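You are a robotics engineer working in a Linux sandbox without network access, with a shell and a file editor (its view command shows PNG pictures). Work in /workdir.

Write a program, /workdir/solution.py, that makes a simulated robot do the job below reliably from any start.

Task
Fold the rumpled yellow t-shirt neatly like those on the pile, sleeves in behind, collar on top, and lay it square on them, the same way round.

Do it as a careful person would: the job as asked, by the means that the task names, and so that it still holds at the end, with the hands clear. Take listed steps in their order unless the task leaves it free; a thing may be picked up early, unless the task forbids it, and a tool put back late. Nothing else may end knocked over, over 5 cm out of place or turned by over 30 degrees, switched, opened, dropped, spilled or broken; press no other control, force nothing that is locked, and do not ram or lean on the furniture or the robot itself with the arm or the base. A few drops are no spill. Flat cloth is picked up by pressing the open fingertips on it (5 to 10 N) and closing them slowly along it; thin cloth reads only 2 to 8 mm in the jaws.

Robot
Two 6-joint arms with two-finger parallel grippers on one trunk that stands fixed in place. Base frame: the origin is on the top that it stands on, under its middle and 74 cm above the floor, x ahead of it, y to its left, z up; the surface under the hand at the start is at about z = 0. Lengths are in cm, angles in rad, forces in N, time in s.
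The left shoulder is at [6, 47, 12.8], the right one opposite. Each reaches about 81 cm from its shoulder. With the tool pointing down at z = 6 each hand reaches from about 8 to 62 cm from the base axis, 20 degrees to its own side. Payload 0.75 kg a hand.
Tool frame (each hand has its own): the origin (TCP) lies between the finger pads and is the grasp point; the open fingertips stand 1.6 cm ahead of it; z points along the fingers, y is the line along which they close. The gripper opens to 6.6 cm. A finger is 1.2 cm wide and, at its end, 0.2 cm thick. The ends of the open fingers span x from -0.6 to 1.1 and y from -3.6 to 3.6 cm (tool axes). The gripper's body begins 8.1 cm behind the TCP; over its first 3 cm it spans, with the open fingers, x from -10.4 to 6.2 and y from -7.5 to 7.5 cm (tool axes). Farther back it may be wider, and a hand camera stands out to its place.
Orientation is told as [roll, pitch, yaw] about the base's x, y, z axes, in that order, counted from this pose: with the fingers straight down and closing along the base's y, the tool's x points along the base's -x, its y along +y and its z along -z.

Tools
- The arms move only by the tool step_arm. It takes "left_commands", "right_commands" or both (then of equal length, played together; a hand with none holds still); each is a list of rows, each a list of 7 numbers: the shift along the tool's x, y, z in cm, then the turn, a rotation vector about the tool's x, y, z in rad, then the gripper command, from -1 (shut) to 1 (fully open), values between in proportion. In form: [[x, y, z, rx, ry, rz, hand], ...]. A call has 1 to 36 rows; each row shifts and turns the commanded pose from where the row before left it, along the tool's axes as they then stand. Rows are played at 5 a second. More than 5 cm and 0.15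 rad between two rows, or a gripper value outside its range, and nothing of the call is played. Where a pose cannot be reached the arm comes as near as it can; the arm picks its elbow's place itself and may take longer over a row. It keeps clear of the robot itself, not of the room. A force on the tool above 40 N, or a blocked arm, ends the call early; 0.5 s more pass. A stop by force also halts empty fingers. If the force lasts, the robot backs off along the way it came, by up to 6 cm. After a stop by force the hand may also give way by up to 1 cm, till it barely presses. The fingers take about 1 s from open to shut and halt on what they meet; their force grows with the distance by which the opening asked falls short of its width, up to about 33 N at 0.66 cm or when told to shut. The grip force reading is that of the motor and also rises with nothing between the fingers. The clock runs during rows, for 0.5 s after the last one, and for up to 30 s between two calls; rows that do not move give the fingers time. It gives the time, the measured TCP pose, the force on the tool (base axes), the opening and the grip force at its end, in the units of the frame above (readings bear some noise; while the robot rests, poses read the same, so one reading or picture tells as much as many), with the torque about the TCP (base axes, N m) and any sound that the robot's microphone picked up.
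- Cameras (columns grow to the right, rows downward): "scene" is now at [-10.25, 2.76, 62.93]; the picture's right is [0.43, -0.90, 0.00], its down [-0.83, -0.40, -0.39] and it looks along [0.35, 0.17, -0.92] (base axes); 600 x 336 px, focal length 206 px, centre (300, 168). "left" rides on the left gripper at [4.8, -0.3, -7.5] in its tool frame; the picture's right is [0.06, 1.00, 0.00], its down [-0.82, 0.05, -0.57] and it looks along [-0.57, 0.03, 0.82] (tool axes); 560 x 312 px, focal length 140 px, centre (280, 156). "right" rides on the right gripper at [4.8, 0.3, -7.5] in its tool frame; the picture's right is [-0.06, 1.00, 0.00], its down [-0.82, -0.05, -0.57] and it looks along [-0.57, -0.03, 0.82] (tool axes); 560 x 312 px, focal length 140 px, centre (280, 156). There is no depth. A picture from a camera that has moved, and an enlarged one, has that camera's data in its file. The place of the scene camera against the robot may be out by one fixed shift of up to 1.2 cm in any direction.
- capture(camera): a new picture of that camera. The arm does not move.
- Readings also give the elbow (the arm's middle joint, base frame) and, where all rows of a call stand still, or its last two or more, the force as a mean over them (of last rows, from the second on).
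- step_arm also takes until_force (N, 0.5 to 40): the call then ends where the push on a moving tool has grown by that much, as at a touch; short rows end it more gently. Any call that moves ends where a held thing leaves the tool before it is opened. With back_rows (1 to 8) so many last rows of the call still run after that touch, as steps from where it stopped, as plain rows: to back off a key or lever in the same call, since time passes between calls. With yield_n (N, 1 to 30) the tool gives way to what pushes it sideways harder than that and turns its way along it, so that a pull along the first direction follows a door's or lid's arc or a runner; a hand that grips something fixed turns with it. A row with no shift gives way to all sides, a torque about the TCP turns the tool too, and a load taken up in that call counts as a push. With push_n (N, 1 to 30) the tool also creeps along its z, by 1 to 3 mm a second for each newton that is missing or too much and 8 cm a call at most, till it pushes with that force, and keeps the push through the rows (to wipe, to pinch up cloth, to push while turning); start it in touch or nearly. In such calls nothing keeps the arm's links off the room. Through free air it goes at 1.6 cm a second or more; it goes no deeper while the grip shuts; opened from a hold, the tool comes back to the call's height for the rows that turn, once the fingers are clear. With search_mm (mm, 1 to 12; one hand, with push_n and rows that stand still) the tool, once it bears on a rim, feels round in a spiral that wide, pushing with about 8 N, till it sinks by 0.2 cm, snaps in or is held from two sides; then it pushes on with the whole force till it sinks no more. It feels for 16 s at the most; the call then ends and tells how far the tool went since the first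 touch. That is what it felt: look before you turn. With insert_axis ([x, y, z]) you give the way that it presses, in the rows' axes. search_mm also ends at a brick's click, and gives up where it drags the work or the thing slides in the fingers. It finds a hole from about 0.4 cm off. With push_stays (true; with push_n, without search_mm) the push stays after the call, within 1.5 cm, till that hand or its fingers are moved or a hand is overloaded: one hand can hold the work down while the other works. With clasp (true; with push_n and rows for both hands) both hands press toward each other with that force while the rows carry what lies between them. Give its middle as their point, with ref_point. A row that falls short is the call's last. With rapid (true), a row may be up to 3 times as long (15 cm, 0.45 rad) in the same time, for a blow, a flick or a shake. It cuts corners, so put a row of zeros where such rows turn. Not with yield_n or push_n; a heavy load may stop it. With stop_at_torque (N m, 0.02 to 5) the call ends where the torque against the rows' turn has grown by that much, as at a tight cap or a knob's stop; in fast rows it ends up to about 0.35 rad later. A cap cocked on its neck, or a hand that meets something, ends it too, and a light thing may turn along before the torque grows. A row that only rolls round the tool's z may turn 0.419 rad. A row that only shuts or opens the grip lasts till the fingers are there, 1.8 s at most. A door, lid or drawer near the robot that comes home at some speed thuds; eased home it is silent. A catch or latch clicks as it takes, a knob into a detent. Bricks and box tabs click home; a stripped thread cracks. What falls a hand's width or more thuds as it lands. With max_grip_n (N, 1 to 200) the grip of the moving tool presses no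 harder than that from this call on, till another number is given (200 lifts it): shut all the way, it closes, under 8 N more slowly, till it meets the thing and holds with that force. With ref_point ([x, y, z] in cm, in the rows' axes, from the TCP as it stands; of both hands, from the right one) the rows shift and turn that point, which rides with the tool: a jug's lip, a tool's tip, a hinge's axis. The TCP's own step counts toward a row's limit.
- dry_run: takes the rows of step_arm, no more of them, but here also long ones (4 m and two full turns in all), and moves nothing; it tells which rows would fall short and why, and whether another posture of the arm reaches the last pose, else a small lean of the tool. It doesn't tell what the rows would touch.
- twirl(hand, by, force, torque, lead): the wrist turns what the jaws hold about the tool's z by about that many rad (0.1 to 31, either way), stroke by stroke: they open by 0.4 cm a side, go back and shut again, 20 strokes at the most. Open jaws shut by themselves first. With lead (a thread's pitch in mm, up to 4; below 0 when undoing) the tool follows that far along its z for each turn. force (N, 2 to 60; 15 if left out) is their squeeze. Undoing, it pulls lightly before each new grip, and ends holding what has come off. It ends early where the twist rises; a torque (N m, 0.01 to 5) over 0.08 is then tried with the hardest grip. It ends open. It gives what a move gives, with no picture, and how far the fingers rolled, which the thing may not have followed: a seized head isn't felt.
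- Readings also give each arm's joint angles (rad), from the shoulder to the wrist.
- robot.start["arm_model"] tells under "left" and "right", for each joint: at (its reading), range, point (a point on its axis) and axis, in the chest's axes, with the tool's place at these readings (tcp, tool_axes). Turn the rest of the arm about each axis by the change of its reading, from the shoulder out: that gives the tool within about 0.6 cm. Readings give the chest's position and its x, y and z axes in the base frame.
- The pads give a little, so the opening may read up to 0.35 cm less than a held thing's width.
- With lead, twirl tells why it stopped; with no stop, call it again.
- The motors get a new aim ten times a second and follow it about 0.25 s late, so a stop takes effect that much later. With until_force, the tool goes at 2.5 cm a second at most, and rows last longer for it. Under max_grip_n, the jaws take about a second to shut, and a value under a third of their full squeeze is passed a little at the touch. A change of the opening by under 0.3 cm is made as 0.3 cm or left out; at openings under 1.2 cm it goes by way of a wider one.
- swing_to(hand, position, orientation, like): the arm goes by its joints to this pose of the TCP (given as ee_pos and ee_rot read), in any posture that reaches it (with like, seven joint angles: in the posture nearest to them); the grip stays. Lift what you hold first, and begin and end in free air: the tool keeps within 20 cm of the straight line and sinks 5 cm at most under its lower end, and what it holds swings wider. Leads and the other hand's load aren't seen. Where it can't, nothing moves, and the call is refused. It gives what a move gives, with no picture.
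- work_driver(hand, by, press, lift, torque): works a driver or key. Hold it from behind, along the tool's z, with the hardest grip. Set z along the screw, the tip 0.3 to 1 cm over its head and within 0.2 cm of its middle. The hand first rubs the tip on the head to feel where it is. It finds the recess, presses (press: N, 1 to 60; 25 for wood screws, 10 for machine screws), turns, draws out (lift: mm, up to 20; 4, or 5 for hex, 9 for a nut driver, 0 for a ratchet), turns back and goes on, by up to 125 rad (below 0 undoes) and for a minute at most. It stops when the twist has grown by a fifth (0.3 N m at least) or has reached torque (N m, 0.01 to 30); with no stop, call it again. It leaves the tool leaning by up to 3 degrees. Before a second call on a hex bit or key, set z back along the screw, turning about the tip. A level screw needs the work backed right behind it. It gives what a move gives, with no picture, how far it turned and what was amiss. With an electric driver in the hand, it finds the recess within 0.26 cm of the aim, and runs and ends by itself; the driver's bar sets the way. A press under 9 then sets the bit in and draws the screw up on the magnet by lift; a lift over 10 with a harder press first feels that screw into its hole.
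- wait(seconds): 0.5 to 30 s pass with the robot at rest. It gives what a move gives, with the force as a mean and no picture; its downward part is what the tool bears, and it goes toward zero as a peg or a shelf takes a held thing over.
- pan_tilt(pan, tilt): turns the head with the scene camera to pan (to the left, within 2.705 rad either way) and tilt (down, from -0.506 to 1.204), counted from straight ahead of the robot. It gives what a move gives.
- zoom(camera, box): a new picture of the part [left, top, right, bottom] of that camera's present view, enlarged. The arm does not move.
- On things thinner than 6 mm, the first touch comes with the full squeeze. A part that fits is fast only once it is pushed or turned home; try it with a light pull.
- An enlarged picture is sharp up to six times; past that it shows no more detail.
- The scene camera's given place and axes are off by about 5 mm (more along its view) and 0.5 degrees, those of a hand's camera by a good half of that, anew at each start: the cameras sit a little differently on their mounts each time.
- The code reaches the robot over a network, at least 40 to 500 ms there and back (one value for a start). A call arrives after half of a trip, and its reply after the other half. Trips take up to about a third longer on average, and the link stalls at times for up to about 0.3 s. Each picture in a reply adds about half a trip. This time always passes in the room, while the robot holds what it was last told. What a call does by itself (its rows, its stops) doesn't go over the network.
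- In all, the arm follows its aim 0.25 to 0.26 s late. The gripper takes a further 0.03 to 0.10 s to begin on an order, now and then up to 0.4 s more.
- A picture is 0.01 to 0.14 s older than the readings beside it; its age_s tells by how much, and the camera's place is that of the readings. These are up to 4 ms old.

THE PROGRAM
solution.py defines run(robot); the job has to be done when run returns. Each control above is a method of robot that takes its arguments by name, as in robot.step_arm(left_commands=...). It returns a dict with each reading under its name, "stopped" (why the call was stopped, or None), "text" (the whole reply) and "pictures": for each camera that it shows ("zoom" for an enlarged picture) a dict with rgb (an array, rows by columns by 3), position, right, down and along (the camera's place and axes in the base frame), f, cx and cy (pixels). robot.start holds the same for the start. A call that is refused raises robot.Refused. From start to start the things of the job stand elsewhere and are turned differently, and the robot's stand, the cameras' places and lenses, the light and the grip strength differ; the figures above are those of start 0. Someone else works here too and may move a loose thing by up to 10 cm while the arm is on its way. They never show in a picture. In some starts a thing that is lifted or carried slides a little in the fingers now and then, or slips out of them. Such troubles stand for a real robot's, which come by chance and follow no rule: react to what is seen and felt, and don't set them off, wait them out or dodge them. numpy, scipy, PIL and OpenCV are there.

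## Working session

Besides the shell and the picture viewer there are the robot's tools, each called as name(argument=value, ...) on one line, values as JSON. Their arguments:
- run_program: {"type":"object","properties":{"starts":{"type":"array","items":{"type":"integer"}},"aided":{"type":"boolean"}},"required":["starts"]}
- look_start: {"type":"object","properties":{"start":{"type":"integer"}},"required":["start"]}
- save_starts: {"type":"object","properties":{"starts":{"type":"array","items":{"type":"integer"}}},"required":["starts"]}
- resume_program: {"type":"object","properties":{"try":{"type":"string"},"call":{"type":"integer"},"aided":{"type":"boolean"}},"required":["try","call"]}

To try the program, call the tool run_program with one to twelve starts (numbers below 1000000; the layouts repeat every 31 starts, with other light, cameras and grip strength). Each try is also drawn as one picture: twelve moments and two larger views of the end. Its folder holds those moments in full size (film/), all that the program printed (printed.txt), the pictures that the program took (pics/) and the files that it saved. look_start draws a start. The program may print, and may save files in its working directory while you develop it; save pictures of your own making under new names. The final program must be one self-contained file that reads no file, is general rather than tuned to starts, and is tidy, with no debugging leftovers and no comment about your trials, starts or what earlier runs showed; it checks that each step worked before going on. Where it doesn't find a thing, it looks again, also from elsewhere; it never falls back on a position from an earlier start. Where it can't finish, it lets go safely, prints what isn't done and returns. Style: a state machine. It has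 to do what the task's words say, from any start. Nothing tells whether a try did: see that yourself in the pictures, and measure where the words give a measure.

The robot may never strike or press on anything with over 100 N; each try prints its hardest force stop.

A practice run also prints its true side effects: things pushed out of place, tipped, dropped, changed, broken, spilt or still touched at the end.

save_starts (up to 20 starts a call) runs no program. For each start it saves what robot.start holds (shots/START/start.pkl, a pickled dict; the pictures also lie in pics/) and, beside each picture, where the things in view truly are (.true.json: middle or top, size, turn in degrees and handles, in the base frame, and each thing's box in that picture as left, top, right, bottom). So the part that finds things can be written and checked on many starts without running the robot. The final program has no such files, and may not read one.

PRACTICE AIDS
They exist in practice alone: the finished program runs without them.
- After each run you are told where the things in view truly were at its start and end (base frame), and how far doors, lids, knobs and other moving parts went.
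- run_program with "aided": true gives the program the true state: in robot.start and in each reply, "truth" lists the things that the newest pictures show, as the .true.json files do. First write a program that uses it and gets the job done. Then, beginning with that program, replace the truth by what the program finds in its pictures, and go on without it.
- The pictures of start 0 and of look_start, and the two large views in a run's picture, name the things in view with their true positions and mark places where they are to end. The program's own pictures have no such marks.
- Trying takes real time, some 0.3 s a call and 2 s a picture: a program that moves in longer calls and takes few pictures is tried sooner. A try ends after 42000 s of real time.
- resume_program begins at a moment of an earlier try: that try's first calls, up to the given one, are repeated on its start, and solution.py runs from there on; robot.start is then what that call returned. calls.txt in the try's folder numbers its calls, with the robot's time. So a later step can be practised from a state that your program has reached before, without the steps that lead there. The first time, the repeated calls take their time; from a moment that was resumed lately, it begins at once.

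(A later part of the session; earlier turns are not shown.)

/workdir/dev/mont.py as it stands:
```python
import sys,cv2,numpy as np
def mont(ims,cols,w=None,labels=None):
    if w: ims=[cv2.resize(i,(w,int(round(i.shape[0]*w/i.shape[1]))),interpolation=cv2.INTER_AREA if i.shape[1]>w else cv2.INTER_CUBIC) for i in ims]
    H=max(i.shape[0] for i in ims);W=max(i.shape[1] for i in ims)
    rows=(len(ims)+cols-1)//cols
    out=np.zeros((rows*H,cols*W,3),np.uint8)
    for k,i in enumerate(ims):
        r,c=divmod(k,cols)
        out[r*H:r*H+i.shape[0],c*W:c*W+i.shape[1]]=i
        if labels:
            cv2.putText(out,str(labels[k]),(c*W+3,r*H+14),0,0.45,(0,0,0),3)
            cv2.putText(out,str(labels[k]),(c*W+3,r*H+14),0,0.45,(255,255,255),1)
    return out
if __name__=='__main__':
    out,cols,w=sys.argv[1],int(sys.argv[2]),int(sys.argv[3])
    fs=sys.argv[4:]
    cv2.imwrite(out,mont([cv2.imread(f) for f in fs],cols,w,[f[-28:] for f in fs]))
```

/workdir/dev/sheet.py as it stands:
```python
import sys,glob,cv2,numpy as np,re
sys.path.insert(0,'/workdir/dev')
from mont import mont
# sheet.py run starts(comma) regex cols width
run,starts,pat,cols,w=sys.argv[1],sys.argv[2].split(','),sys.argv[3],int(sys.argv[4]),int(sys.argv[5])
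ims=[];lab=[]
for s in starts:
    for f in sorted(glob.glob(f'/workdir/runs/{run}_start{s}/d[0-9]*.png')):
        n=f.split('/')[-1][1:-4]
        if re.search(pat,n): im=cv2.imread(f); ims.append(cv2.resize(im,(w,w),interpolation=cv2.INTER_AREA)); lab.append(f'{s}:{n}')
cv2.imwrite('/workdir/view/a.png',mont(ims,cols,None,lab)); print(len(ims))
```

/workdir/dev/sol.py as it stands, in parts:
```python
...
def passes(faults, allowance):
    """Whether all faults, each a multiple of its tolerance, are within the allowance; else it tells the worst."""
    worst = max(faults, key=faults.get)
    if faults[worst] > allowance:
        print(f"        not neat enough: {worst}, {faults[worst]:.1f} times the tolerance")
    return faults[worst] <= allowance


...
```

run_program(starts=[344,359,351,361,358,347,345,363,370,356,367,349], aided=true)

```text
start 344: the program ran to its end; ended at 511 s after 323 calls; force stops 0; side effects: shirt is still touched; picture: runs/035_start344/film.png
truly, at the start (base frame, cm): yellow t-shirt middle [20.1, -18.6, 2.6], its own corners (two of the hem, then the upper outer ends) [[18.2, -18.2, 0.1], [22.4, -23.4, 0.1], [25.1, -26.7, 0.5], [12.5, -12.3, 0.1]], the middle of its top edge [21.7, -30.0, 0.1], 24% lying open; folded yellow t-shirt middle [13.4, 23.1, 5.2], turned 90.0 degrees; folded yellow t-shirt middle [12.6, 22.6, 3.1], turned 91.0 degrees
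truly, at the end (base frame, cm): yellow t-shirt middle [19.7, -0.8, 0.9], its own corners (two of the hem, then the upper outer ends) [[-1.2, -9.1, 2.3], [9.6, -20.1, 0.2], [34.1, -4.6, 0.2], [30.7, -0.4, 2.4]], the middle of its top edge [27.5, 17.5, 0.2], 56% lying open; folded yellow t-shirt middle [13.4, 23.1, 5.2], turned 90.0 degrees; folded yellow t-shirt middle [12.6, 22.6, 3.1], turned 91.0 degrees; folded yellow t-shirt middle [13.4, 23.4, 1.0], turned 88.0 degrees; blue paint bottle middle [32.0, 83.5, 2.4], turned 30.0 degrees; green paint bottle middle [23.5, 83.5, 2.4], turned 110.0 degrees
truly, parts that move: lunch box lid turns from 0 (shut) to 105 (open) degrees: -0 at the start, -0 to -0 on the way, -0 at the end

start 359: the program ran to its end; ended at 858 s after 559 calls; force stops 1, the hardest at 51 N; side effects: shirt on the floor; picture: runs/035_start359/film.png
truly, at the start (base frame, cm): yellow t-shirt middle [13.4, -14.2, 2.6], its own corners (two of the hem, then the upper outer ends) [[11.5, -14.2, 0.1], [16.8, -18.3, 0.1], [20.2, -20.8, 0.5], [4.5, -9.9, 0.1]], the middle of its top edge [17.8, -24.8, 0.1], 24% lying open
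truly, at the end (base frame, cm): yellow t-shirt middle [34.0, -19.7, -72.0], its own corners (two of the hem, then the upper outer ends) [[32.3, 0.6, -73.6], [29.2, -22.5, -73.8], [29.2, -42.7, -73.9], [32.1, -1.2, -70.8]], the middle of its top edge [32.9, -27.0, -69.5], 27% lying open; folded yellow t-shirt middle [3.3, 23.2, 5.2], turned 71.0 degrees; folded yellow t-shirt middle [2.7, 23.1, 3.1], turned 72.0 degrees

start 351: the program ran to its end; ended at 529 s after 314 calls; force stops 1, the hardest at 40 N; side effects: none; picture: runs/035_start351/film.png
truly, at the start (base frame, cm): yellow t-shirt middle [17.9, -22.4, 2.6], its own corners (two of the hem, then the upper outer ends) [[16.0, -22.4, 0.1], [21.1, -26.7, 0.1], [24.3, -29.4, 0.5], [9.3, -17.6, 0.1]], the middle of its top edge [21.7, -33.3, 0.1], 24% lying open; folded yellow t-shirt middle [20.1, 16.8, 5.2], turned 116.0 degrees
truly, at the end (base frame, cm): yellow t-shirt middle [22.2, -20.4, 0.8], its own corners (two of the hem, then the upper outer ends) [[42.0, -11.0, -3.1], [26.1, 2.8, 1.4], [7.0, -16.4, 0.1], [31.9, -35.9, 0.7]], the middle of its top edge [11.4, -31.8, 0.2], 71% lying open; folded yellow t-shirt middle [20.1, 16.8, 5.2], turned 116.0 degrees; folded yellow t-shirt middle [19.9, 16.5, 3.1], turned 117.0 degrees; folded yellow t-shirt middle [20.1, 17.3, 1.0], turned 114.0 degrees; blue paint bottle middle [32.0, 83.5, 2.4], turned 30.0 degrees; green paint bottle middle [23.5, 83.5, 2.4], turned 110.0 degrees
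truly, parts that move: lunch box lid turns from 0 (shut) to 105 (open) degrees: -0 at the start, -0 to -0 on the way, -0 at the end

start 361: the program ran to its end; ended at 467 s after 267 calls; force stops 0; side effects: none; picture: runs/035_start361/film.png
truly, at the start (base frame, cm): yellow t-shirt middle [18.8, 11.4, 2.6], its own corners (two of the hem, then the upper outer ends) [[20.5, 10.5, 0.1], [17.9, 16.7, 0.1], [16.2, 20.5, 0.5], [24.4, 3.3, 0.1]], the middle of its top edge [20.3, 22.8, 0.1], 24% lying open; lunch box lid middle [52.7, 51.9, 6.7], turned to -0.0 degrees (shut 0.0, open 105.0); folded yellow t-shirt middle [26.3, -25.1, 5.2], turned -115.0 degrees; folded yellow t-shirt middle [26.8, -24.6, 3.1], turned -114.0 degrees; lunch box middle [53.0, 52.0, 2.2], turned -78.0 degrees; folded yellow t-shirt middle [26.0, -24.8, 1.0], turned -117.0 degrees
truly, at the end (base frame, cm): yellow t-shirt middle [24.8, -23.1, 8.0], its own corners (two of the hem, then the upper outer ends) [[32.8, -25.7, 7.6], [30.2, -29.4, 6.4], [31.8, -20.1, 9.0], [26.9, -28.6, 8.1]], the middle of its top edge [34.7, -26.1, 7.0], 24% lying open; lunch box lid middle [52.7, 51.9, 6.7], turned to -0.0 degrees (shut 0.0, open 105.0); folded yellow t-shirt middle [26.3, -25.1, 5.2], turned -115.0 degrees; lunch box middle [53.0, 52.0, 2.2], turned -78.0 degrees; folded yellow t-shirt middle [26.8, -24.6, 3.1], turned -114.0 degrees; folded yellow t-shirt middle [26.0, -24.8, 1.0], turned -117.0 degrees
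truly, parts that move: lunch box lid turns from 0 (shut) to 105 (open) degrees: -0 at the start, -0 to -0 on the way, -0 at the end

start 358: the program ran to its end; ended at 569 s after 307 calls; force stops 0; side effects: none; picture: runs/035_start358/film.png
truly, at the start (base frame, cm): yellow t-shirt middle [21.6, 4.9, 2.6], its own corners (two of the hem, then the upper outer ends) [[23.4, 4.5, 0.1], [19.2, 9.7, 0.1], [16.5, 13.0, 0.5], [29.1, -1.4, 0.1]], the middle of its top edge [19.9, 16.3, 0.1], 24% lying open; folded yellow t-shirt middle [28.7, -29.3, 5.2], turned -120.0 degrees; folded yellow t-shirt middle [29.2, -28.7, 3.1], turned -118.0 degrees; folded yellow t-shirt middle [28.4, -29.0, 1.0], turned -121.0 degrees; lunch box lid middle [52.7, 51.9, 6.7], turned to -0.0 degrees (shut 0.0, open 105.0); lunch box middle [53.0, 52.0, 2.2], turned -78.0 degrees
truly, at the end (base frame, cm): yellow t-shirt middle [34.3, -0.4, 1.1], its own corners (two of the hem, then the upper outer ends) [[20.6, 15.9, 0.5], [18.2, 13.1, 0.2], [44.9, 3.3, 0.6], [40.2, -12.3, 1.5]], the middle of its top edge [47.7, -16.4, 1.2], 41% lying open; folded yellow t-shirt middle [28.7, -29.3, 5.2], turned -120.0 degrees; lunch box lid middle [52.7, 51.9, 6.7], turned to -0.0 degrees (shut 0.0, open 105.0); folded yellow t-shirt middle [29.2, -28.7, 3.1], turned -118.0 degrees; folded yellow t-shirt middle [28.4, -29.0, 1.0], turned -121.0 degrees; lunch box middle [53.0, 52.0, 2.2], turned -78.0 degrees
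truly, parts that move: lunch box lid turns from 0 (shut) to 105 (open) degrees: -0 at the start, -0 to -0 on the way, -0 at the end

start 347: the program ran to its end; ended at 572 s after 321 calls; force stops 0; side effects: none; picture: runs/035_start347/film.png
truly, at the start (base frame, cm): yellow t-shirt middle [22.7, 17.5, 2.6], its own corners (two of the hem, then the upper outer ends) [[24.5, 17.2, 0.1], [19.9, 22.1, 0.1], [17.0, 25.1, 0.5], [30.7, 11.8, 0.1]], the middle of its top edge [20.0, 28.7, 0.1], 24% lying open; folded yellow t-shirt middle [23.8, -20.0, 5.2], turned -117.0 degrees; folded yellow t-shirt middle [24.3, -19.4, 3.1], turned -116.0 degrees; water bottle middle [53.0, -80.0, 10.7], turned -78.0 degrees; folded yellow t-shirt middle [23.5, -19.7, 1.0], turned -119.0 degrees; lunch box lid middle [52.7, 61.9, 6.7], turned to -0.0 degrees (shut 0.0, open 105.0)
truly, at the end (base frame, cm): yellow t-shirt middle [22.4, -19.5, 7.7], its own corners (two of the hem, then the upper outer ends) [[29.3, -22.1, 6.7], [26.8, -27.3, 6.7], [30.3, -16.4, 8.5], [24.4, -26.4, 8.5]], the middle of its top edge [32.8, -24.8, 6.4], 26% lying open; lunch box lid middle [52.7, 61.9, 6.7], turned to -0.0 degrees (shut 0.0, open 105.0); folded yellow t-shirt middle [23.8, -20.0, 5.2], turned -117.0 degrees; lunch box middle [53.0, 62.0, 2.2], turned -78.0 degrees; folded yellow t-shirt middle [24.3, -19.4, 3.1], turned -116.0 degrees; folded yellow t-shirt middle [23.5, -19.7, 1.0], turned -119.0 degrees; lid middle [53.0, -80.0, 21.0], turned -78.0 degrees; water bottle middle [53.0, -80.0, 10.7], turned -78.0 degrees
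truly, parts that move: lunch box lid turns from 0 (shut) to 105 (open) degrees: -0 at the start, -0 to -0 on the way, -0 at the end

start 345: the program ran to its end; ended at 670 s after 337 calls; force stops 0; side effects: none; picture: runs/035_start345/film.png
truly, at the start (base frame, cm): yellow t-shirt middle [19.5, 13.5, 2.6], its own corners (two of the hem, then the upper outer ends) [[21.3, 12.9, 0.1], [17.7, 18.5, 0.1], [15.3, 22.1, 0.5], [26.4, 6.4, 0.1]], the middle of its top edge [19.0, 25.0, 0.1], 24% lying open; folded yellow t-shirt middle [23.5, -18.7, 5.2], turned -112.0 degrees; folded yellow t-shirt middle [24.0, -18.4, 3.1], turned -111.0 degrees; folded yellow t-shirt middle [23.3, -18.6, 1.0], turned -113.0 degrees; lunch box lid middle [52.7, 56.9, 6.7], turned to -0.0 degrees (shut 0.0, open 105.0); lid middle [53.0, -85.0, 21.0], turned -78.0 degrees; water bottle middle [53.0, -85.0, 10.7], turned -78.0 degrees; lunch box middle [53.0, 57.0, 2.2], turned -78.0 degrees
truly, at the end (base frame, cm): yellow t-shirt middle [19.7, 11.8, 1.6], its own corners (two of the hem, then the upper outer ends) [[19.6, 13.5, 0.4], [18.3, 5.6, 0.2], [22.1, 17.5, 1.5], [28.2, 10.6, 1.5]], the middle of its top edge [31.4, 16.1, 0.2], 27% lying open; folded yellow t-shirt middle [23.5, -18.7, 5.2], turned -112.0 degrees; folded yellow t-shirt middle [24.0, -18.4, 3.1], turned -111.0 degrees; folded yellow t-shirt middle [23.3, -18.6, 1.0], turned -113.0 degrees; lid middle [53.0, -85.0, 21.0], turned -78.0 degrees
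truly, parts that move: lunch box lid turns from 0 (shut) to 105 (open) degrees: -0 at the start, -0 to -0 on the way, -0 at the end

start 363: the program ran to its end; ended at 582 s after 334 calls; force stops 1, the hardest at 52 N; side effects: none; picture: runs/035_start363/film.png
truly, at the start (base frame, cm): yellow t-shirt middle [15.9, 11.1, 2.6], its own corners (two of the hem, then the upper outer ends) [[17.4, 9.9, 0.1], [15.7, 16.4, 0.1], [14.5, 20.5, 0.5], [20.3, 2.2, 0.1]], the middle of its top edge [18.9, 22.1, 0.1], 24% lying open; lunch box lid middle [47.7, 56.9, 6.7], turned to -0.0 degrees (shut 0.0, open 105.0); folded yellow t-shirt middle [18.1, -24.2, 5.2], turned -108.0 degrees; folded yellow t-shirt middle [18.6, -24.2, 3.1], turned -107.0 degrees; folded yellow t-shirt middle [17.9, -24.4, 1.0], turned -109.0 degrees; lunch box middle [48.0, 57.0, 2.2], turned -78.0 degrees; water bottle middle [48.0, -85.0, 10.7], turned -78.0 degrees
truly, at the end (base frame, cm): yellow t-shirt middle [32.8, 5.8, 0.5], its own corners (two of the hem, then the upper outer ends) [[43.1, -18.3, 1.6], [57.1, 5.2, 0.9], [31.6, 22.3, 0.1], [14.3, 2.3, 1.6]], the middle of its top edge [16.4, 16.1, 0.2], 88% lying open; lunch box lid middle [47.7, 56.9, 6.7], turned to -0.0 degrees (shut 0.0, open 105.0); lunch box middle [48.0, 57.0, 2.2], turned -78.0 degrees; folded yellow t-shirt middle [18.1, -24.2, 5.2], turned -108.0 degrees; folded yellow t-shirt middle [18.6, -24.2, 3.1], turned -107.0 degrees; folded yellow t-shirt middle [17.9, -24.4, 1.0], turned -109.0 degrees; lid middle [48.0, -85.0, 21.0], turned -78.0 degrees; water bottle middle [48.0, -85.0, 10.7], turned -78.0 degrees
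truly, parts that move: lunch box lid turns from 0 (shut) to 105 (open) degrees: -0 at the start, -0 to -0 on the way, -0 at the end

start 370: the program ran to its end; ended at 203 s after 124 calls; force stops 0; side effects: none; picture: runs/035_start370/film.png
truly, at the start (base frame, cm): yellow t-shirt middle [10.1, 14.0, 2.6], its own corners (two of the hem, then the upper outer ends) [[11.8, 13.0, 0.1], [9.4, 19.3, 0.1], [7.9, 23.2, 0.5], [15.4, 5.6, 0.1]], the middle of its top edge [12.0, 25.3, 0.1], 24% lying open; lunch box lid middle [47.7, 56.9, 6.7], turned to -0.0 degrees (shut 0.0, open 105.0); lunch box middle [48.0, 57.0, 2.2], turned -78.0 degrees; water bottle middle [48.0, -85.0, 10.7], turned -78.0 degrees; folded yellow t-shirt middle [6.2, -21.8, 5.2], turned -89.0 degrees
truly, at the end (base frame, cm): yellow t-shirt middle [5.0, -21.5, 7.9], its own corners (two of the hem, then the upper outer ends) [[12.4, -18.5, 7.0], [11.9, -24.8, 7.3], [11.7, -15.3, 8.4], [9.0, -26.8, 7.8]], the middle of its top edge [16.7, -20.8, 6.4], 26% lying open; lunch box lid middle [47.7, 56.9, 6.7], turned to -0.0 degrees (shut 0.0, open 105.0); lunch box middle [48.0, 57.0, 2.2], turned -78.0 degrees; lid middle [48.0, -85.0, 21.0], turned -78.0 degrees; folded yellow t-shirt middle [6.2, -21.8, 5.2], turned -89.0 degrees; folded yellow t-shirt middle [7.0, -21.2, 3.1], turned -88.0 degrees; folded yellow t-shirt middle [6.2, -22.0, 1.0], turned -91.0 degrees; water bottle middle [48.0, -85.0, 10.7], turned -78.0 degrees
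truly, parts that move: lunch box lid turns from 0 (shut) to 105 (open) degrees: -0 at the start, -0 to -0 on the way, -0 at the end

start 356: the program ran to its end; ended at 271 s after 137 calls; force stops 0; side effects: none; picture: runs/035_start356/film.png
truly, at the start (base frame, cm): yellow t-shirt middle [18.9, 8.7, 2.6], its own corners (two of the hem, then the upper outer ends) [[20.7, 8.3, 0.1], [16.5, 13.5, 0.1], [13.8, 16.7, 0.5], [26.5, 2.4, 0.1]], the middle of its top edge [17.1, 20.1, 0.1], 24% lying open; lunch box lid middle [52.7, 51.9, 6.7], turned to -0.0 degrees (shut 0.0, open 105.0); folded yellow t-shirt middle [14.0, -22.6, 5.2], turned -88.0 degrees; folded yellow t-shirt middle [14.7, -21.9, 3.1], turned -87.0 degrees; lunch box middle [53.0, 52.0, 2.2], turned -78.0 degrees; folded yellow t-shirt middle [14.1, -22.8, 1.0], turned -90.0 degrees
truly, at the end (base frame, cm): yellow t-shirt middle [12.4, -22.6, 7.6], its own corners (two of the hem, then the upper outer ends) [[18.4, -17.3, 6.8], [19.1, -25.0, 6.7], [19.5, -17.3, 6.6], [20.1, -26.1, 7.8]], the middle of its top edge [24.5, -23.0, 6.4], 28% lying open; lunch box lid middle [52.7, 51.9, 6.7], turned to -0.0 degrees (shut 0.0, open 105.0); lunch box middle [53.0, 52.0, 2.2], turned -78.0 degrees; folded yellow t-shirt middle [13.9, -22.7, 5.2], turned -88.0 degrees; folded yellow t-shirt middle [14.7, -21.9, 3.1], turned -87.0 degrees; folded yellow t-shirt middle [14.1, -22.8, 1.0], turned -90.0 degrees
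truly, parts that move: lunch box lid turns from 0 (shut) to 105 (open) degrees: -0 at the start, -0 to -0 on the way, -0 at the end

start 367: the program ran to its end; ended at 246 s after 121 calls; force stops 0; side effects: none; picture: runs/035_start367/film.png
truly, at the start (base frame, cm): yellow t-shirt middle [10.3, 15.9, 2.6], its own corners (two of the hem, then the upper outer ends) [[12.0, 15.3, 0.1], [8.5, 21.0, 0.1], [6.3, 24.5, 0.5], [17.0, 8.7, 0.1]], the middle of its top edge [10.0, 27.4, 0.1], 24% lying open; lunch box lid middle [47.7, 56.9, 6.7], turned to -0.0 degrees (shut 0.0, open 105.0); lunch box middle [48.0, 57.0, 2.2], turned -78.0 degrees; water bottle middle [48.0, -85.0, 10.7], turned -78.0 degrees; folded yellow t-shirt middle [10.7, -20.7, 5.2], turned -60.0 degrees; folded yellow t-shirt middle [10.8, -20.4, 3.1], turned -59.0 degrees; folded yellow t-shirt middle [10.7, -21.2, 1.0], turned -61.0 degrees
truly, at the end (base frame, cm): yellow t-shirt middle [10.0, -21.1, 7.7], its own corners (two of the hem, then the upper outer ends) [[14.6, -14.1, 6.7], [17.6, -20.4, 7.6], [12.6, -13.7, 8.4], [17.0, -22.2, 7.9]], the middle of its top edge [20.3, -16.5, 6.4], 27% lying open; lunch box lid middle [47.7, 56.9, 6.7], turned to -0.0 degrees (shut 0.0, open 105.0); lunch box middle [48.0, 57.0, 2.2], turned -78.0 degrees; folded yellow t-shirt middle [10.7, -20.7, 5.2], turned -60.0 degrees; lid middle [48.0, -85.0, 21.0], turned -78.0 degrees; folded yellow t-shirt middle [10.8, -20.4, 3.1], turned -59.0 degrees; folded yellow t-shirt middle [10.7, -21.2, 1.0], turned -61.0 degrees; water bottle middle [48.0, -85.0, 10.7], turned -78.0 degrees
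truly, parts that move: lunch box lid turns from 0 (shut) to 105 (open) degrees: -0 at the start, -0 to -0 on the way, -0 at the end

start 349: the program ran to its end; ended at 265 s after 139 calls; force stops 0; side effects: none; picture: runs/035_start349/film.png
truly, at the start (base frame, cm): yellow t-shirt middle [10.9, 16.4, 2.6], its own corners (two of the hem, then the upper outer ends) [[12.5, 15.4, 0.1], [10.3, 21.7, 0.1], [8.8, 25.6, 0.5], [16.0, 7.9, 0.1]], the middle of its top edge [13.0, 27.7, 0.1], 24% lying open; folded yellow t-shirt middle [23.0, -24.3, 5.2], turned -114.0 degrees; folded yellow t-shirt middle [23.5, -23.9, 3.1], turned -113.0 degrees; folded yellow t-shirt middle [22.7, -24.0, 1.0], turned -115.0 degrees; lunch box lid middle [47.7, 56.9, 6.7], turned to -0.0 degrees (shut 0.0, open 105.0); water bottle middle [48.0, -85.0, 10.7], turned -78.0 degrees; lunch box middle [48.0, 57.0, 2.2], turned -78.0 degrees
truly, at the end (base frame, cm): yellow t-shirt middle [22.0, -24.1, 7.7], its own corners (two of the hem, then the upper outer ends) [[31.6, -22.5, 7.1], [27.0, -29.5, 7.3], [30.2, -22.9, 8.4], [22.5, -30.4, 8.3]], the middle of its top edge [32.0, -29.6, 6.9], 27% lying open; lunch box lid middle [47.7, 56.9, 6.7], turned to -0.0 degrees (shut 0.0, open 105.0); lunch box middle [48.0, 57.0, 2.2], turned -78.0 degrees; folded yellow t-shirt middle [23.0, -24.3, 5.2], turned -114.0 degrees; folded yellow t-shirt middle [23.5, -23.9, 3.1], turned -113.0 degrees; folded yellow t-shirt middle [22.7, -24.0, 1.0], turned -115.0 degrees; lid middle [48.0, -85.0, 21.0], turned -78.0 degrees; water bottle middle [48.0, -85.0, 10.7], turned -78.0 degrees
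truly, parts that move: lunch box lid turns from 0 (shut) to 105 (open) degrees: -0 at the start, -0 to -0 on the way, -0 at the end
```

```bash
cd /workdir; for s in 370 356 367 349 347 361 345 358 363; do echo "== $s"; grep -E "^ +[0-9]+ s  |not neat|setback:|END pile|FINISHED|CRASH|no plan" runs/035_start$s/log.txt | sed -E 's/^ +([0-9]+) s  /\1:/; s/ +not neat enough: /!/; s/ times the tolerance//; s/ +setback: /SB /' | tr '\n' ' ' | cut -c1-1500; echo; done
```

```text
== 370
0:calibrate 11:shake_out 61:lay_by_shoulders 89:fold_sides 120:fold_in_half 145:lay_on_pile 198:check_pile    END pile [5.98, -22.06, 0.01] State.DONE {'warp': 0.46, 'wrinkles': 0.01, 'shift across': 0.08, 'shift along': 0.0, 'turn': 0.01, 'overhang': 0.01, 'hidden collar': 0.18, 'collar off centre': 0.36, 'collar set back': -0.0} FINISHED [124] 202s/3361 setbacks 0 

== 356
0:calibrate 15:shake_out 71:lay_by_shoulders 107:fold_sides 148:fold_in_half 178:shift_packet 206:lay_on_pile 264:check_pile    END pile [13.4, -22.66, 0.04] State.DONE {'warp': 0.42, 'wrinkles': 0.0, 'shift across': 0.42, 'shift along': 0.16, 'turn': 0.04, 'overhang': 0.19, 'hidden collar': 0.03, 'collar off centre': 0.15, 'collar set back': 0.12} FINISHED [137] 270s/4117 setbacks 0 

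== 367
0:calibrate 14:shake_out 73:lay_by_shoulders 108:fold_sides 145:fold_in_half 176:lay_on_pile 239:check_pile    END pile [10.2, -20.82, 0.53] State.DONE {'warp': 0.56, 'wrinkles': 0.19, 'shift across': 0.19, 'shift along': 0.08, 'turn': 0.5, 'overhang': 0.19, 'hidden collar': 0.01, 'collar off centre': 0.06, 'collar set back': -0.04} FINISHED [121] 244s/4043 setbacks 0 

== 349
0:calibrate 13:shake_out 67:lay_by_shoulders 100:lay_by_hem 134:fold_sides 170:fold_in_half 199:lay_on_pile 259:check_pile    END pile [22.46, -24.07, -0.42] State.DONE {'warp': 0.67, 'wrinkles': 0.01, 'shift across': 0.36, 'shift along': 0.15, 'turn': 0.17, 'overhang': 0.5, 'hidden collar': 0.23, 'collar off centre': 0.2, 'collar set back': 0.23} FINISHED [139] 264s/4196 setbacks 0 

== 347
0:calibrate 11:shake_out 61:lay_by_shoulders 91:lay_by_hem 122:fold_sides 155:fold_in_half 182:lay_on_pile 209:lay_on_pile 261:check_pile !collar set back, 1.0    END pile [23.26, -19.93, -0.46] State.TAKE_OFF_PILE {'warp': 0.77, 'wrinkles': 0.02, 'shift across': 0.22, 'shift along': 0.25, 'turn': 0.21, 'overhang': 0.17, 'hidden collar': 0.44, 'collar off centre': 0.03, 'collar set back': 1.03} 265:take_off_pile 314:lay_by_hem 343:lay_by_shoulders 375:lay_by_hem 405:fold_sides 438:fold_in_half 465:lay_on_pile 493:lay_on_pile 517:lay_on_pile 567:check_pile    END pile [23.25, -19.91, -0.46] State.DONE {'warp': 0.63, 'wrinkles': 0.0, 'shift across': 0.01, 'shift along': 0.07, 'turn': 0.16, 'overhang': 0.06, 'hidden collar': 0.31, 'collar off centre': 0.02, 'collar set back': 0.47} FINISHED [321] 571s/7561 setbacks 0 

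== 361
0:calibrate 12:shake_out 61:lay_by_shoulders 92:lay_by_hem 121:fold_sides 153:fold_in_half 180:lay_on_pile 232:check_pile !collar set back, 1.3    END pile [25.95, -24.68, -0.44] State.TAKE_OFF_PILE {'warp': 1.05, 'wrinkles': 1.21, 'shift across': 0.06, 'shift along': 0.67, 'turn': 0.01, 'overhang': 0.73, 'hidden collar': 0.63, 'collar off centre': 0.47, 'collar set back': 1.28} 237:take_off_pile 284:lay_by_hem 316:fold_sides 349:fold_in_half 376:lay_on_pile 403:lay_on_pile 452:check_pile !collar set back, 1.1    END pile [25.94, -24.7, -0.44] State.GIVE_UP {'warp': 0.89, 'wrinkles': 0.21, 'shift across': 0.27, 'shift along': 0.81, 'turn': 0.44, 'overhang': 0.53, 'hidden collar': 0.43, 'collar off centre': 0.71, 'collar set back': 1.12} FINISHED [267] 467s/6932 setbacks 0 

== 345
0:calibrate 13:shake_out 78:lay_by_shoulders 122:fold_sides !collar off centre, 1.4 169:shake_out 228:lay_by_hem 259:lay_by_shoulders 294:lay_by_hem 339:fold_sides 380:fold_in_half 409:lay_on_pile !slant of the fold, 1.3 !length, 5.1 435:shake_out 492:lay_by_hem 524:fold_sides 574:fold_in_half 602:shift_packet 627:lay_on_pile 659:lay_on_pile CRASH [337] 670s/7702 FINISHED [337] 670s/7702 setbacks 0 

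== 358
0:calibrate 13:shake_out 65:lay_by_shoulders 97:fold_sides 131:fold_in_half 159:lay_on_pile 216:check_pile !warp, 1.2    END pile [28.41, -29.22, -0.49] State.TAKE_OFF_PILE {'warp': 1.2, 'wrinkles': 0.55, 'shift across': 0.29, 'shift along': 1.12, 'turn': 0.26, 'overhang': 0.68, 'hidden collar': 0.76, 'collar off centre': 0.98, 'collar set back': 0.79} 220:take_off_pile 273:lay_by_hem 305:fold_sides !width at the collar, 1.9 339:fold_sides !width at the collar, 1.6 372:fold_sides !slant of the hem, 1.5 406:shake_out 461:lay_by_hem 491:fold_sides !right crease, 1.6 526:fold_sides !width at the collar, 2.4 FINISHED [307] 569s/7194 setbacks 0 

== 363
0:calibrate 10:shake_out 60:lay_by_shoulders 88:fold_sides !collar off centre, 1.3 122:fold_sides !slant of the hem, 1.4 152:fold_sides 184:fold_in_half !width at the collar, 2.2 !length, 5.3 209:shake_out 262:shake_out SB a move was stopped: stopped in row 7 (left hand): the force on the tool passed its limit at 52 N (the readings are from after the stop); the commanded pose is now the measured one 269:recover 279:shake_out 324:shake_out 394:lay_by_hem 434:shake_out 504:lay_by_shoulders 534:lay_by_hem FINISHED [334] 582s/7323 setbacks 1 
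```

```bash
cd /workdir; for s in 344 359 351; do echo "== $s"; grep -E "^ +[0-9]+ s  |not neat|setback:|END pile|FINISHED|CRASH|no plan" runs/035_start$s/log.txt | sed -E 's/^ +([0-9]+) s  /\1:/; s/ +not neat enough: /!/; s/ times the tolerance//; s/ +setback: /SB /' | tr '\n' ' ' | cut -c1-2200; echo; done; python dev/fans.py 035 v | cut -c1-200; python dev/sheet.py 035 370,356,367,349,347,361,345,358,363 '_end' 4 400
```

```text
== 344
0:calibrate 10:shake_out 77:lay_by_shoulders 106:fold_sides !slant of the hem, 1.4 138:fold_sides !right crease, 2.2 169:fold_sides !width at the hem, 1.7 199:shake_out 292:lay_by_hem SB a hand fell short of its pose 309:recover 325:lay_by_shoulders SB the fingers did not catch the cloth 353:recover 366:shake_out 431:shake_out FINISHED [323] 511s/7350 setbacks 2 

== 359
0:calibrate 13:shake_out 92:lay_by_shoulders 132:lay_by_hem SB a move was stopped: stopped in row 6 (left hand): the force on the tool passed its limit at 51 N (the readings are from after the stop) (hand on the other arm); the commanded pose is now the measured one 139:recover SB it found no way there; nothing moved 143:recover 156:lay_by_shoulders 193:lay_by_shoulders 229:lay_by_shoulders 266:shake_out 319:lay_by_shoulders SB a move was stopped: stopped in row 3 (right hand): the held thing left the tool; the commanded pose is now the measured one 338:recover 357:shake_out SB the fingers did not catch the cloth 387:recover 398:shake_out SB the fingers did not catch the cloth 428:recover 440:shake_out 503:shake_out SB the shirt is nowhere to be seen 553:recover SB the shirt is nowhere to be seen 574:recover SB the shirt is nowhere to be seen 593:recover SB the shirt is nowhere to be seen 613:recover SB the shirt is nowhere to be seen 632:recover SB the shirt is nowhere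 to be seen 652:recover SB the shirt is nowhere to be seen 672:recover SB the shirt is nowhere to be seen 691:recover SB the shirt is nowhere to be seen 711:recover SB the shirt is nowhere to be seen 730:recover SB the shirt is nowhere to be seen 750:recover SB the shirt is nowhere to be seen 769:recover SB the shirt is nowhere to be seen 789:recover SB the shirt is nowhere to be seen 809:recover SB the shirt is nowhere to be seen 828:recover CRASH [558] 857s/7700 FINISHED [558] 857s/7700 setbacks 20 

== 351
0:calibrate 11:shake_out 61:lay_by_hem 89:lay_by_shoulders SB a hand fell short of its pose 99:recover 111:lay_by_shoulders SB a hand fell short of its pose 121:recover 134:shake_out 181:shake_out 229:lay_by_shoulders 270:lay_by_shoulders 305:lay_by_shoulders 338:lay_by_shoulders SB a move was stopped: stopped in row 2 (right hand): the force on the tool passed its limit at 40 N (the readings are from after the stop); the commanded pose is now the measured one 357:recover 370:shake_out 444:lay_by_hem 483:lay_by_shoulders FINISHED [314] 529s/7068 setbacks 3 

035 344    -1l W 18.3 14.9 near 9.0 far 9.3 print 0.1 bulge 2.1 0.1 slope 0.15 len 42.5 top 1.4 grip 0.31 0.31
035 344 re  1l W 17.1 14.1 near 9.6 far 7.5 print -0.6 bulge 3.7 0.1 slope -0.07 len 42.6 top 1.4 grip 0.31 0.24
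035 344 re -1l W 16.5 12.3 near 6.5 far 10.0 print 1.1 bulge 0.8 0.6 slope 0.07 len 42.5 top 1.4 grip 0.41 0.34
035 345     1r W 18.1 17.1 near 6.9 far 11.2 print -0.2 bulge 0.8 0.3 slope 0.08 len 41.3 top 2.3 grip 0.36 0.43
035 345    -1r W 17.9 16.1 near 8.0 far 9.9 print -0.2 bulge 1.0 0.2 slope -0.06 len 42.3 top 2.1 grip 0.43 0.30
035 345    -1r W 16.6 16.4 near 8.3 far 8.3 print 0.5 bulge 1.5 0.3 slope 0.07 len 41.8 top 1.6 grip 0.33 0.30
035 347     1r W 17.7 16.3 near 8.6 far 9.1 print 0.3 bulge 0.6 0.2 slope 0.03 len 42.0 top 2.8 grip 0.36 0.43
035 347     1r W 17.2 15.8 near 8.1 far 9.1 print -0.3 bulge 0.8 0.1 slope 0.05 len 42.8 top 1.0 grip 0.43 0.36
035 349     1r W 17.8 16.1 near 9.0 far 8.8 print 0.1 bulge 0.7 0.1 slope 0.00 len 43.2 top 1.2 grip 0.38 0.31
035 356    -1r W 16.8 16.3 near 8.5 far 8.3 print -0.5 bulge 1.4 0.2 slope 0.02 len 42.7 top 1.4 grip 0.43 0.43
035 358     1l W 18.7 15.8 near 9.8 far 8.9 print 0.3 bulge 0.2 0.1 slope 0.04 len 41.6 top 1.9 grip 0.41 0.34
035 358     1l W 21.8 17.5 near 10.6 far 11.2 print 0.4 bulge 0.5 0.2 slope 0.13 len 41.5 top 1.9 grip 0.31 0.31
035 358 re  1l W 21.3 16.9 near 9.0 far 12.3 print 0.1 bulge 0.6 0.2 slope 0.12 len 41.1 top 1.9 grip 0.37 0.37
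035 358 re  1l W 17.9 14.8 near 8.4 far 9.5 print 0.5 bulge 0.6 0.3 slope 0.16 len 41.6 top 1.6 grip 0.37 0.48
035 358     1l W 19.7 17.4 near 11.7 far 8.0 print 0.4 bulge 2.7 0.3 slope -0.07 len 43.5 top -0.3 grip 0.27 0.37
035 358 re -1l W 14.0 15.2 near 7.8 far 6.2 print 0.3 bulge 2.8 1.0 slope 0.17 len 43.7 top 0.1 grip 0.20 0.34
035 361     1r W 18.9 16.2 near 8.3 far 10.6 print -0.7 bulge 0.2 0.2 slope -0.05 len 42.0 top 1.2 grip 0.33 0.44
035 361     1r W 18.1 15.4 near 8.4 far 9.7 print 0.0 bulge 0.4 0.3 slope 0.02 len 41.8 top 1.3 grip 0.41 0.41
035 363     1l W 16.7 14.6 near 10.1 far 6.6 print -0.0 bulge 1.1 0.1 slope 0.14 len 42.9 top 2.0 grip 0.21 0.29
035 363 re  1l W 18.6 17.9 near 9.7 far 8.9 print 0.7 bulge 0.8 0.1 slope 0.15 len 42.5 top 1.3 grip 0.38 0.46
035 363 re  1l W 20.2 17.8 near 9.3 far 10.9 print 1.1 bulge 0.9 0.1 slope 0.08 len 42.7 top 1.2 grip 0.42 0.48
035 367     1l W 18.3 15.9 near 9.0 far 9.3 print -0.3 bulge 0.8 0.1 slope 0.02 len 42.7 top 1.1 grip 0.45 0.42
035 370     1l W 17.4 15.8 near 9.0 far 8.4 print -0.1 bulge 0.8 0.1 slope 0.11 len 42.9 top 1.1 grip 0.39 0.48
035 first 16 
  med [18.   16.1   8.8   9.1   0.    0.8   0.2   0.04 42.4   1.4   0.37  0.36] 
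  sd  [1.25 0.76 1.11 1.16 0.33 0.65 0.08 0.07 0.63 0.68 0.06 0.06]
035 refold 7 
  med [17.9  15.2   9.    9.5   0.5   0.8   0.2   0.12 42.5   1.4   0.37  0.37] 
  sd  [2.24 1.92 1.07 1.89 0.56 1.16 0.32 0.08 0.77 0.52 0.07 0.08]
9
```

View /workdir/view/a.png

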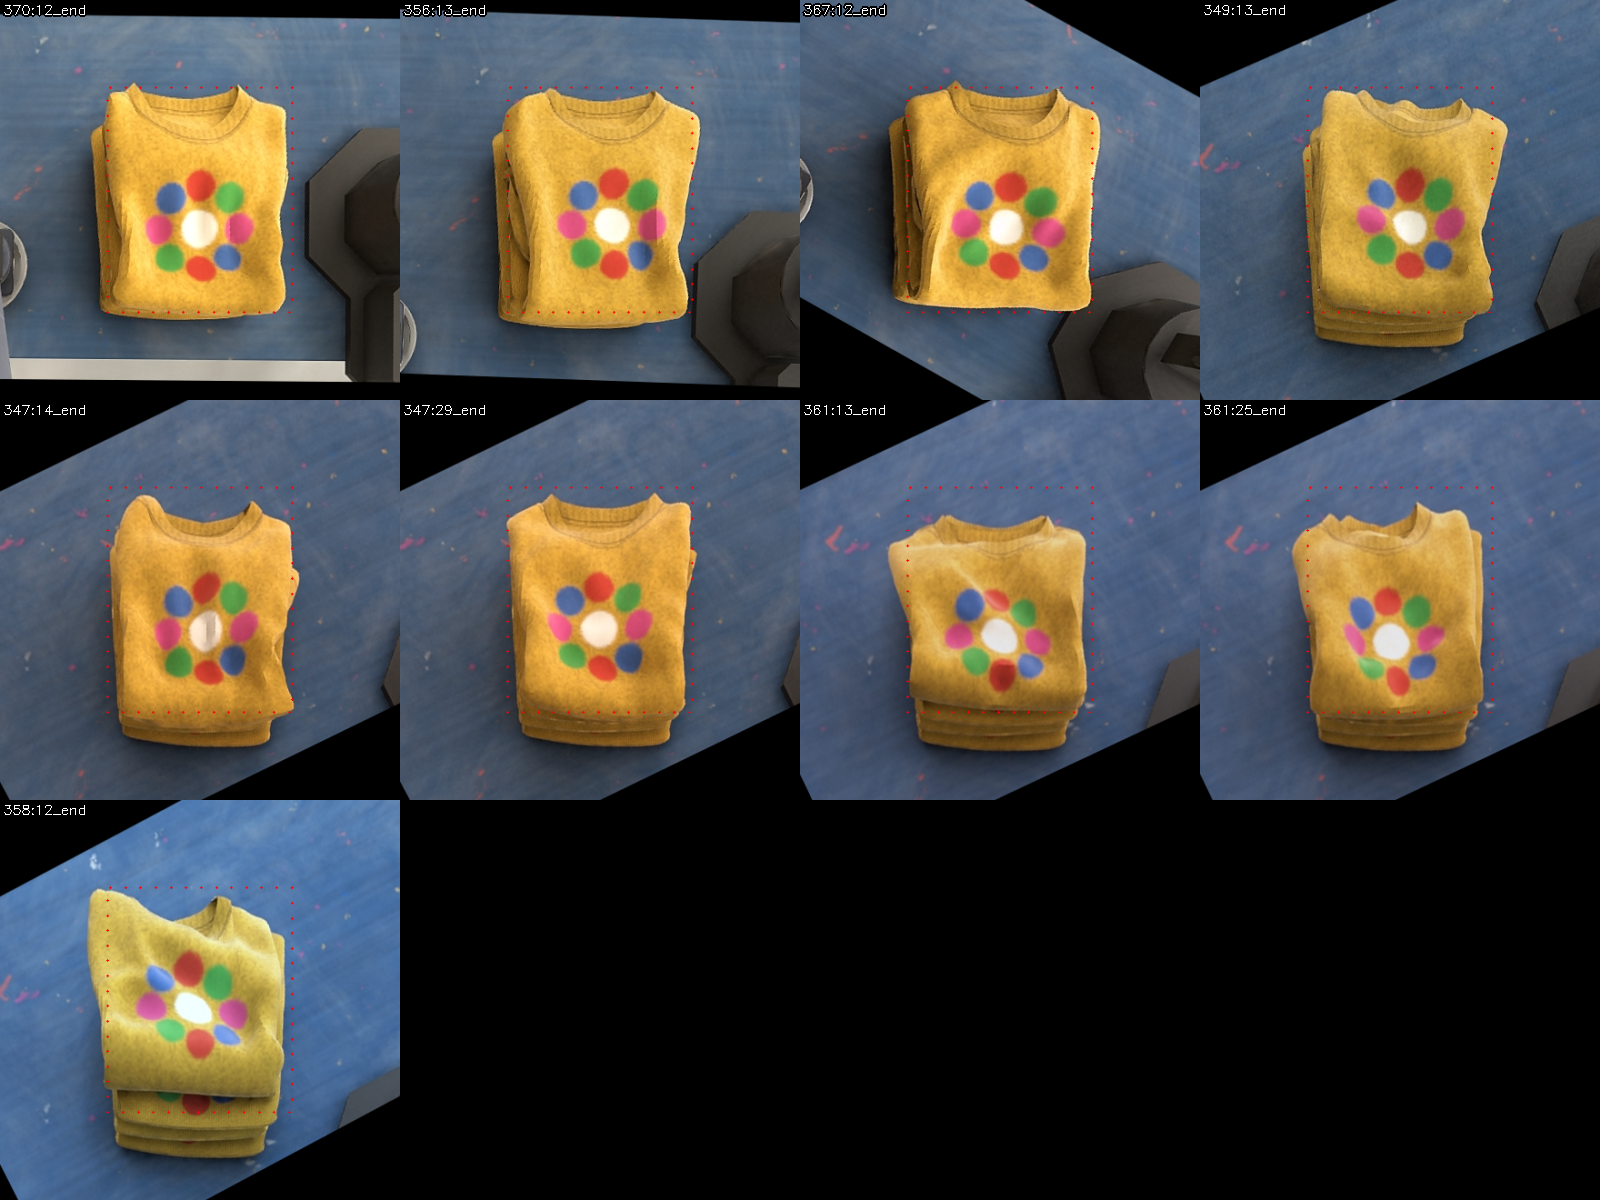

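```bash
cd /workdir; for s in 347 361 345 358 349 370 356 367; do echo "== $s"; awk '/LAY_ON_PILE$|SHIFT_PACKET$/{p=1} /CHECK_PILE$|SHAKE_OUT$/{p=0} p' runs/035_start$s/log.txt | grep -E "plan|press|look area" | sed -E 's/z[-0-9.]+ F-?[0-9]+>//g; s/look area [0-9]+ print [0-9]+ //' | cut -c1-220; done
```

```text
== 347
   plan [0.0, 8.0, 12.0, 24.0] 17.5 droop 0.65 [18.611009383677015] {'l': ['sw12/15', '41/-30/-6', '86/-30/6', '41/-0/-6'], 'r': ['sw0/0', '41/-30/-6', '41/-30/-6', '32/-0/-6']} 2.2s
     press l r=32 tilt=35 z0.9 F7 e[0.3 0.3] W0.40 20s
[114] 209s/2803 | len 22.4 top 2.1 hem(r 0.15 s -0.06) side-1(8.6..8.3 r 0.13 b 0.3) side1(9.1..8.7 r 0.16 b 0.3) print [  0.5 -12.8] wr 0
   plan [0.0, 8.0, 12.0, 24.0] 20.0 droop 0.65 [19.124290128099183] {'l': ['sw0/15', '41/-30/-6', '86/-30/6', '32/0/-6'], 'r': ['sw0/0', '41/-30/-6', '41/-30/-6', '32/-0/-6']} 2.0s
     press l r=31 tilt=35 z0.9 F3 e[0.2 0.5] W0.73 18s
     press r r=57 tilt=32 z0.7 F5 e[ 0.4 -0.5] W0.76 14s
   plan [0.0, 8.0, 12.0, 24.0] 17.5 droop 0.65 [17.593354962127158] {'l': ['sw0/15', '41/-30/-6', '86/-30/6', '32/0/-6'], 'r': ['sw0/0', '41/-30/-6', '41/-30/-6', '32/-0/-6']} 2.2s
     press l r=32 tilt=35 z1.0 F4 e[0.2 0.1] W0.40 20s
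[270] 493s/6443 | len 22.1 top 1.2 hem(r 0.12 s -0.09) side-1(10.0..9.5 r 0.26 b 0.8) side1(7.5..7.0 r 0.09 b 0.2) print [ -1.3 -12.6] wr 0
   plan [0.0, 8.0, 12.0, 24.0] 18.8 droop 0.65 [17.90482959067505] {'l': ['sw0/15', '41/-30/-6', '86/-30/6', '32/0/-6'], 'r': ['sw0/0', '50/-30/-6', '41/-30/-6', '32/-0/-6']} 2.1s
     press l r=33 tilt=35 z0.9 F3 e[-0.1  0.5] W0.36 17s
[285] 517s/6660 | len 22.1 top 1.2 hem(r 0.13 s -0.11) side-1(10.1..9.6 r 0.25 b 0.8) side1(7.3..6.8 r 0.13 b 0.3) print [ -1.4 -12.6] wr 0
   plan [0.0, 8.0, 12.0, 24.0] 23.1 droop 0.65 [17.905345425035954] {'l': ['sw0/15', '41/-30/-6', '86/-30/6', '32/-0/-6'], 'r': ['sw0/0', '50/-30/-6', '41/-30/-6', '32/-0/-6']} 0.9s
     press l r=34 tilt=35 z0.8 F8 e[-0.1  0.1] W0.69 16s
     press r r=55 tilt=32 z0.8 F8 e[ 0.4 -0.3] W0.82 14s
== 361
   plan [0.0, 8.0, 12.0, 24.0] 25.5 droop 0.53 [16.0] {'l': ['sw0/15', '41/-30/-6', '86/-15/12', '41/0/0'], 'r': ['sw24/0', '41/-30/-0', '41/-30/-6', '32/0/-6']} 2.8s
     press l r=39 tilt=35 z0.4 F6 e[-0.3  0.4] W0.81 20s
     press r r=48 tilt=32 z1.1 F8 e[ 0.3 -0.3] W0.74 14s
   plan [0.0, 8.0, 12.0, 24.0] 26.8 droop 0.53 [16.0] {'l': ['sw0/15', '41/-30/-6', '86/-15/12', '41/0/0'], 'r': ['sw24/0', '50/-30/-6', '41/-30/-6', '32/-0/-6']} 2.4s
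     press l r=39 tilt=35 z0.5 F7 e[-0.1  0.4] W0.41 20s
[225] 403s/5902 | len 21.4 top 1.3 hem(r 0.04 s -0.09) side-1(9.5..8.7 r 0.32 b 0.7) side1(8.7..7.9 r 0.13 b 0.3) print [  0.  -12.8] wr 0
   plan [0.0, 8.0, 12.0, 24.0] 31.4 droop 0.53 [16.0] {'l': ['sw0/15', '41/-30/-6', '86/-15/18', '41/-0/-6'], 'r': ['sw-12/0', '41/-30/-6', '41/-30/-12', '32/-0/-6']} 1.9s
     press l r=41 tilt=35 z0.4 F9 e[-0.1  0.3] W0.78 17s
     press r r=49 tilt=32 z1.3 F8 e[ 0.4 -0.3] W0.81 14s
== 345
   plan [0.0, 8.0, 12.0, 24.0] 17.1 droop 0.65 [17.897557044867817] {'l': ['sw12/0', '41/-30/-6', '86/-30/0', '41/-0/-6'], 'r': ['sw12/0', '50/-30/-6', '41/-30/-6', '32/0/-6']} 2.4s
     press l r=34 tilt=32 z0.9 F7 e[0.1 0.3] W0.43 19s
[218] 435s/5519 | len 21.8 top 1.4 hem(r 0.21 s -0.20) side-1(8.0..7.1 r 0.32 b 1.1) side1(10.3..9.5 r 0.55 b 1.1) print [ -0.2 -13. ] wr 0
   plan [1.8, 11.2] 3.2 droop 0.00 ['left'] {'l': [(8, 32), (8, 32)]} 0.0s
     press l r=35 tilt=32 z1.1 F5 e[-0.4  0.6] W0.59 17s
[315] 627s/7513 | len 22.0 top 1.4 hem(r 0.26 s -0.11) side-1(8.8..9.6 r 0.33 b 1.0) side1(8.5..9.4 r 0.76 b 1.4) print [ -1.3 -13.4] wr 0
   plan [0.0, 8.0, 12.0, 24.0] 15.4 droop 0.65 [18.07359030848199] {'l': ['sw0/15', '41/-30/-6', '77/-30/0', '32/-0/-6'], 'r': ['sw12/0', '59/-30/-0', '41/-30/-6', '32/-0/-6']} 1.7s
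     press l r=33 tilt=35 z0.6 F5 e[-0.   0.4] W0.36 24s
[332] 659s/7682 | len 22.3 top 1.9 hem(r 0.36 s -0.15) side-1(9.7..9.8 r 0.35 b 0.9) side1(8.0..8.2 r 0.74 b 1.4) print [ -2.4 -13.2] wr 0
   plan [0.0, 8.0, 12.0, 24.0] 15.5 droop 0.65 [18.712424600513508] {'l': ['sw0/15', '41/-30/-6', '77/-30/0', '32/0/-6'], 'r': ['sw0/0', '59/-30/-0', '41/-30/-12', '32/-0/-6']} 1.8s
     press l r=34 tilt=35 z1.2 F9 11s
    if not self.hands.scoop(side, *plan.starts[side]):
== 358
   plan [0.0, 8.0, 12.0, 24.0] 41.5 droop 0.43 [14.5] {'l': ['sw0/28', '50/-15/-6', '86/0/12', '50/0/-6'], 'r': ['sw0/0', '41/-30/-6', '41/-30/-6', '32/0/-6']} 4.3s
     press l r=36 tilt=42 z0.4 F6 e[-0.4  0.8] W0.65 22s
     press r r=57 tilt=32 z0.8 F7 e[-0.  -0.2] W0.68 15s
== 349
   plan [0.0, 8.0, 12.0, 24.0] 24.8 droop 0.65 [18.136300735941525] {'l': ['sw0/15', '41/-30/-6', '86/-15/6', '41/-0/0'], 'r': ['sw12/0', '50/-30/-6', '41/-30/-6', '32/-15/-6']} 2.5s
     press l r=38 tilt=35 z0.6 F8 e[-0.1  0.2] W0.74 22s
     press r r=49 tilt=32 z0.9 F8 e[ 0.3 -0.3] W0.77 15s
== 370
   plan [0.0, 8.0, 12.0, 24.0] 16.4 droop 0.65 [18.226919477956955] {'l': ['sw0/0', '50/-30/0', '50/-30/-6', '32/-0/-12'], 'r': ['sw12/0', '32/-30/-6', '41/-30/-0', '32/-15/-12']} 2.9s
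     press l r=32 tilt=32 z0.0 F5 e[-0.   0.4] W0.83 20s
     press r r=61 tilt=32 z0.3 F8 e[-0.1 -0.2] W0.76 14s
== 356
   plan [1.8, 28.8] 2.8 droop 0.00 ['left'] {'l': [(13, 32), (13, 32)]} 0.1s
     press l r=39 tilt=32 z0.9 F7 e[-0.2  0.3] W0.94 18s
[101] 206s/2755 | len 23.4 top 1.2 hem(r 0.14 s -0.00) side-1(8.6..7.6 r 0.18 b 0.2) side1(10.0..9.0 r 0.08 b 0.1) print [  1.  -12.6] wr 0
   plan [0.0, 8.0, 12.0, 24.0] 11.8 droop 0.65 [19.206996115760795] {'l': ['sw0/0', '41/-30/-6', '59/-30/-6', '41/-0/-6'], 'r': ['sw12/0', '41/-30/-6', '41/-30/-6', '32/-15/-12']} 1.1s
     press l r=39 tilt=32 z0.2 F8 e[0.  0.6] W0.78 20s
     press r r=48 tilt=32 z0.9 F7 e[ 0.3 -0.5] W0.74 16s
== 367
   plan [0.0, 8.0, 12.0, 24.0] 13.2 droop 0.65 [17.86745940004348] {'l': ['sw0/0', '59/-30/0', '32/-30/-12', '32/-15/-6'], 'r': ['sw12/0', '32/-30/-6', '50/-30/-0', '32/0/-6']} 2.2s
     press l r=34 tilt=32 z0.8 F11 e[0.5 0.4] W0.67 22s
     press r r=61 tilt=32 z0.9 F2 e[-0.7 -0.5] W0.84 18s
```

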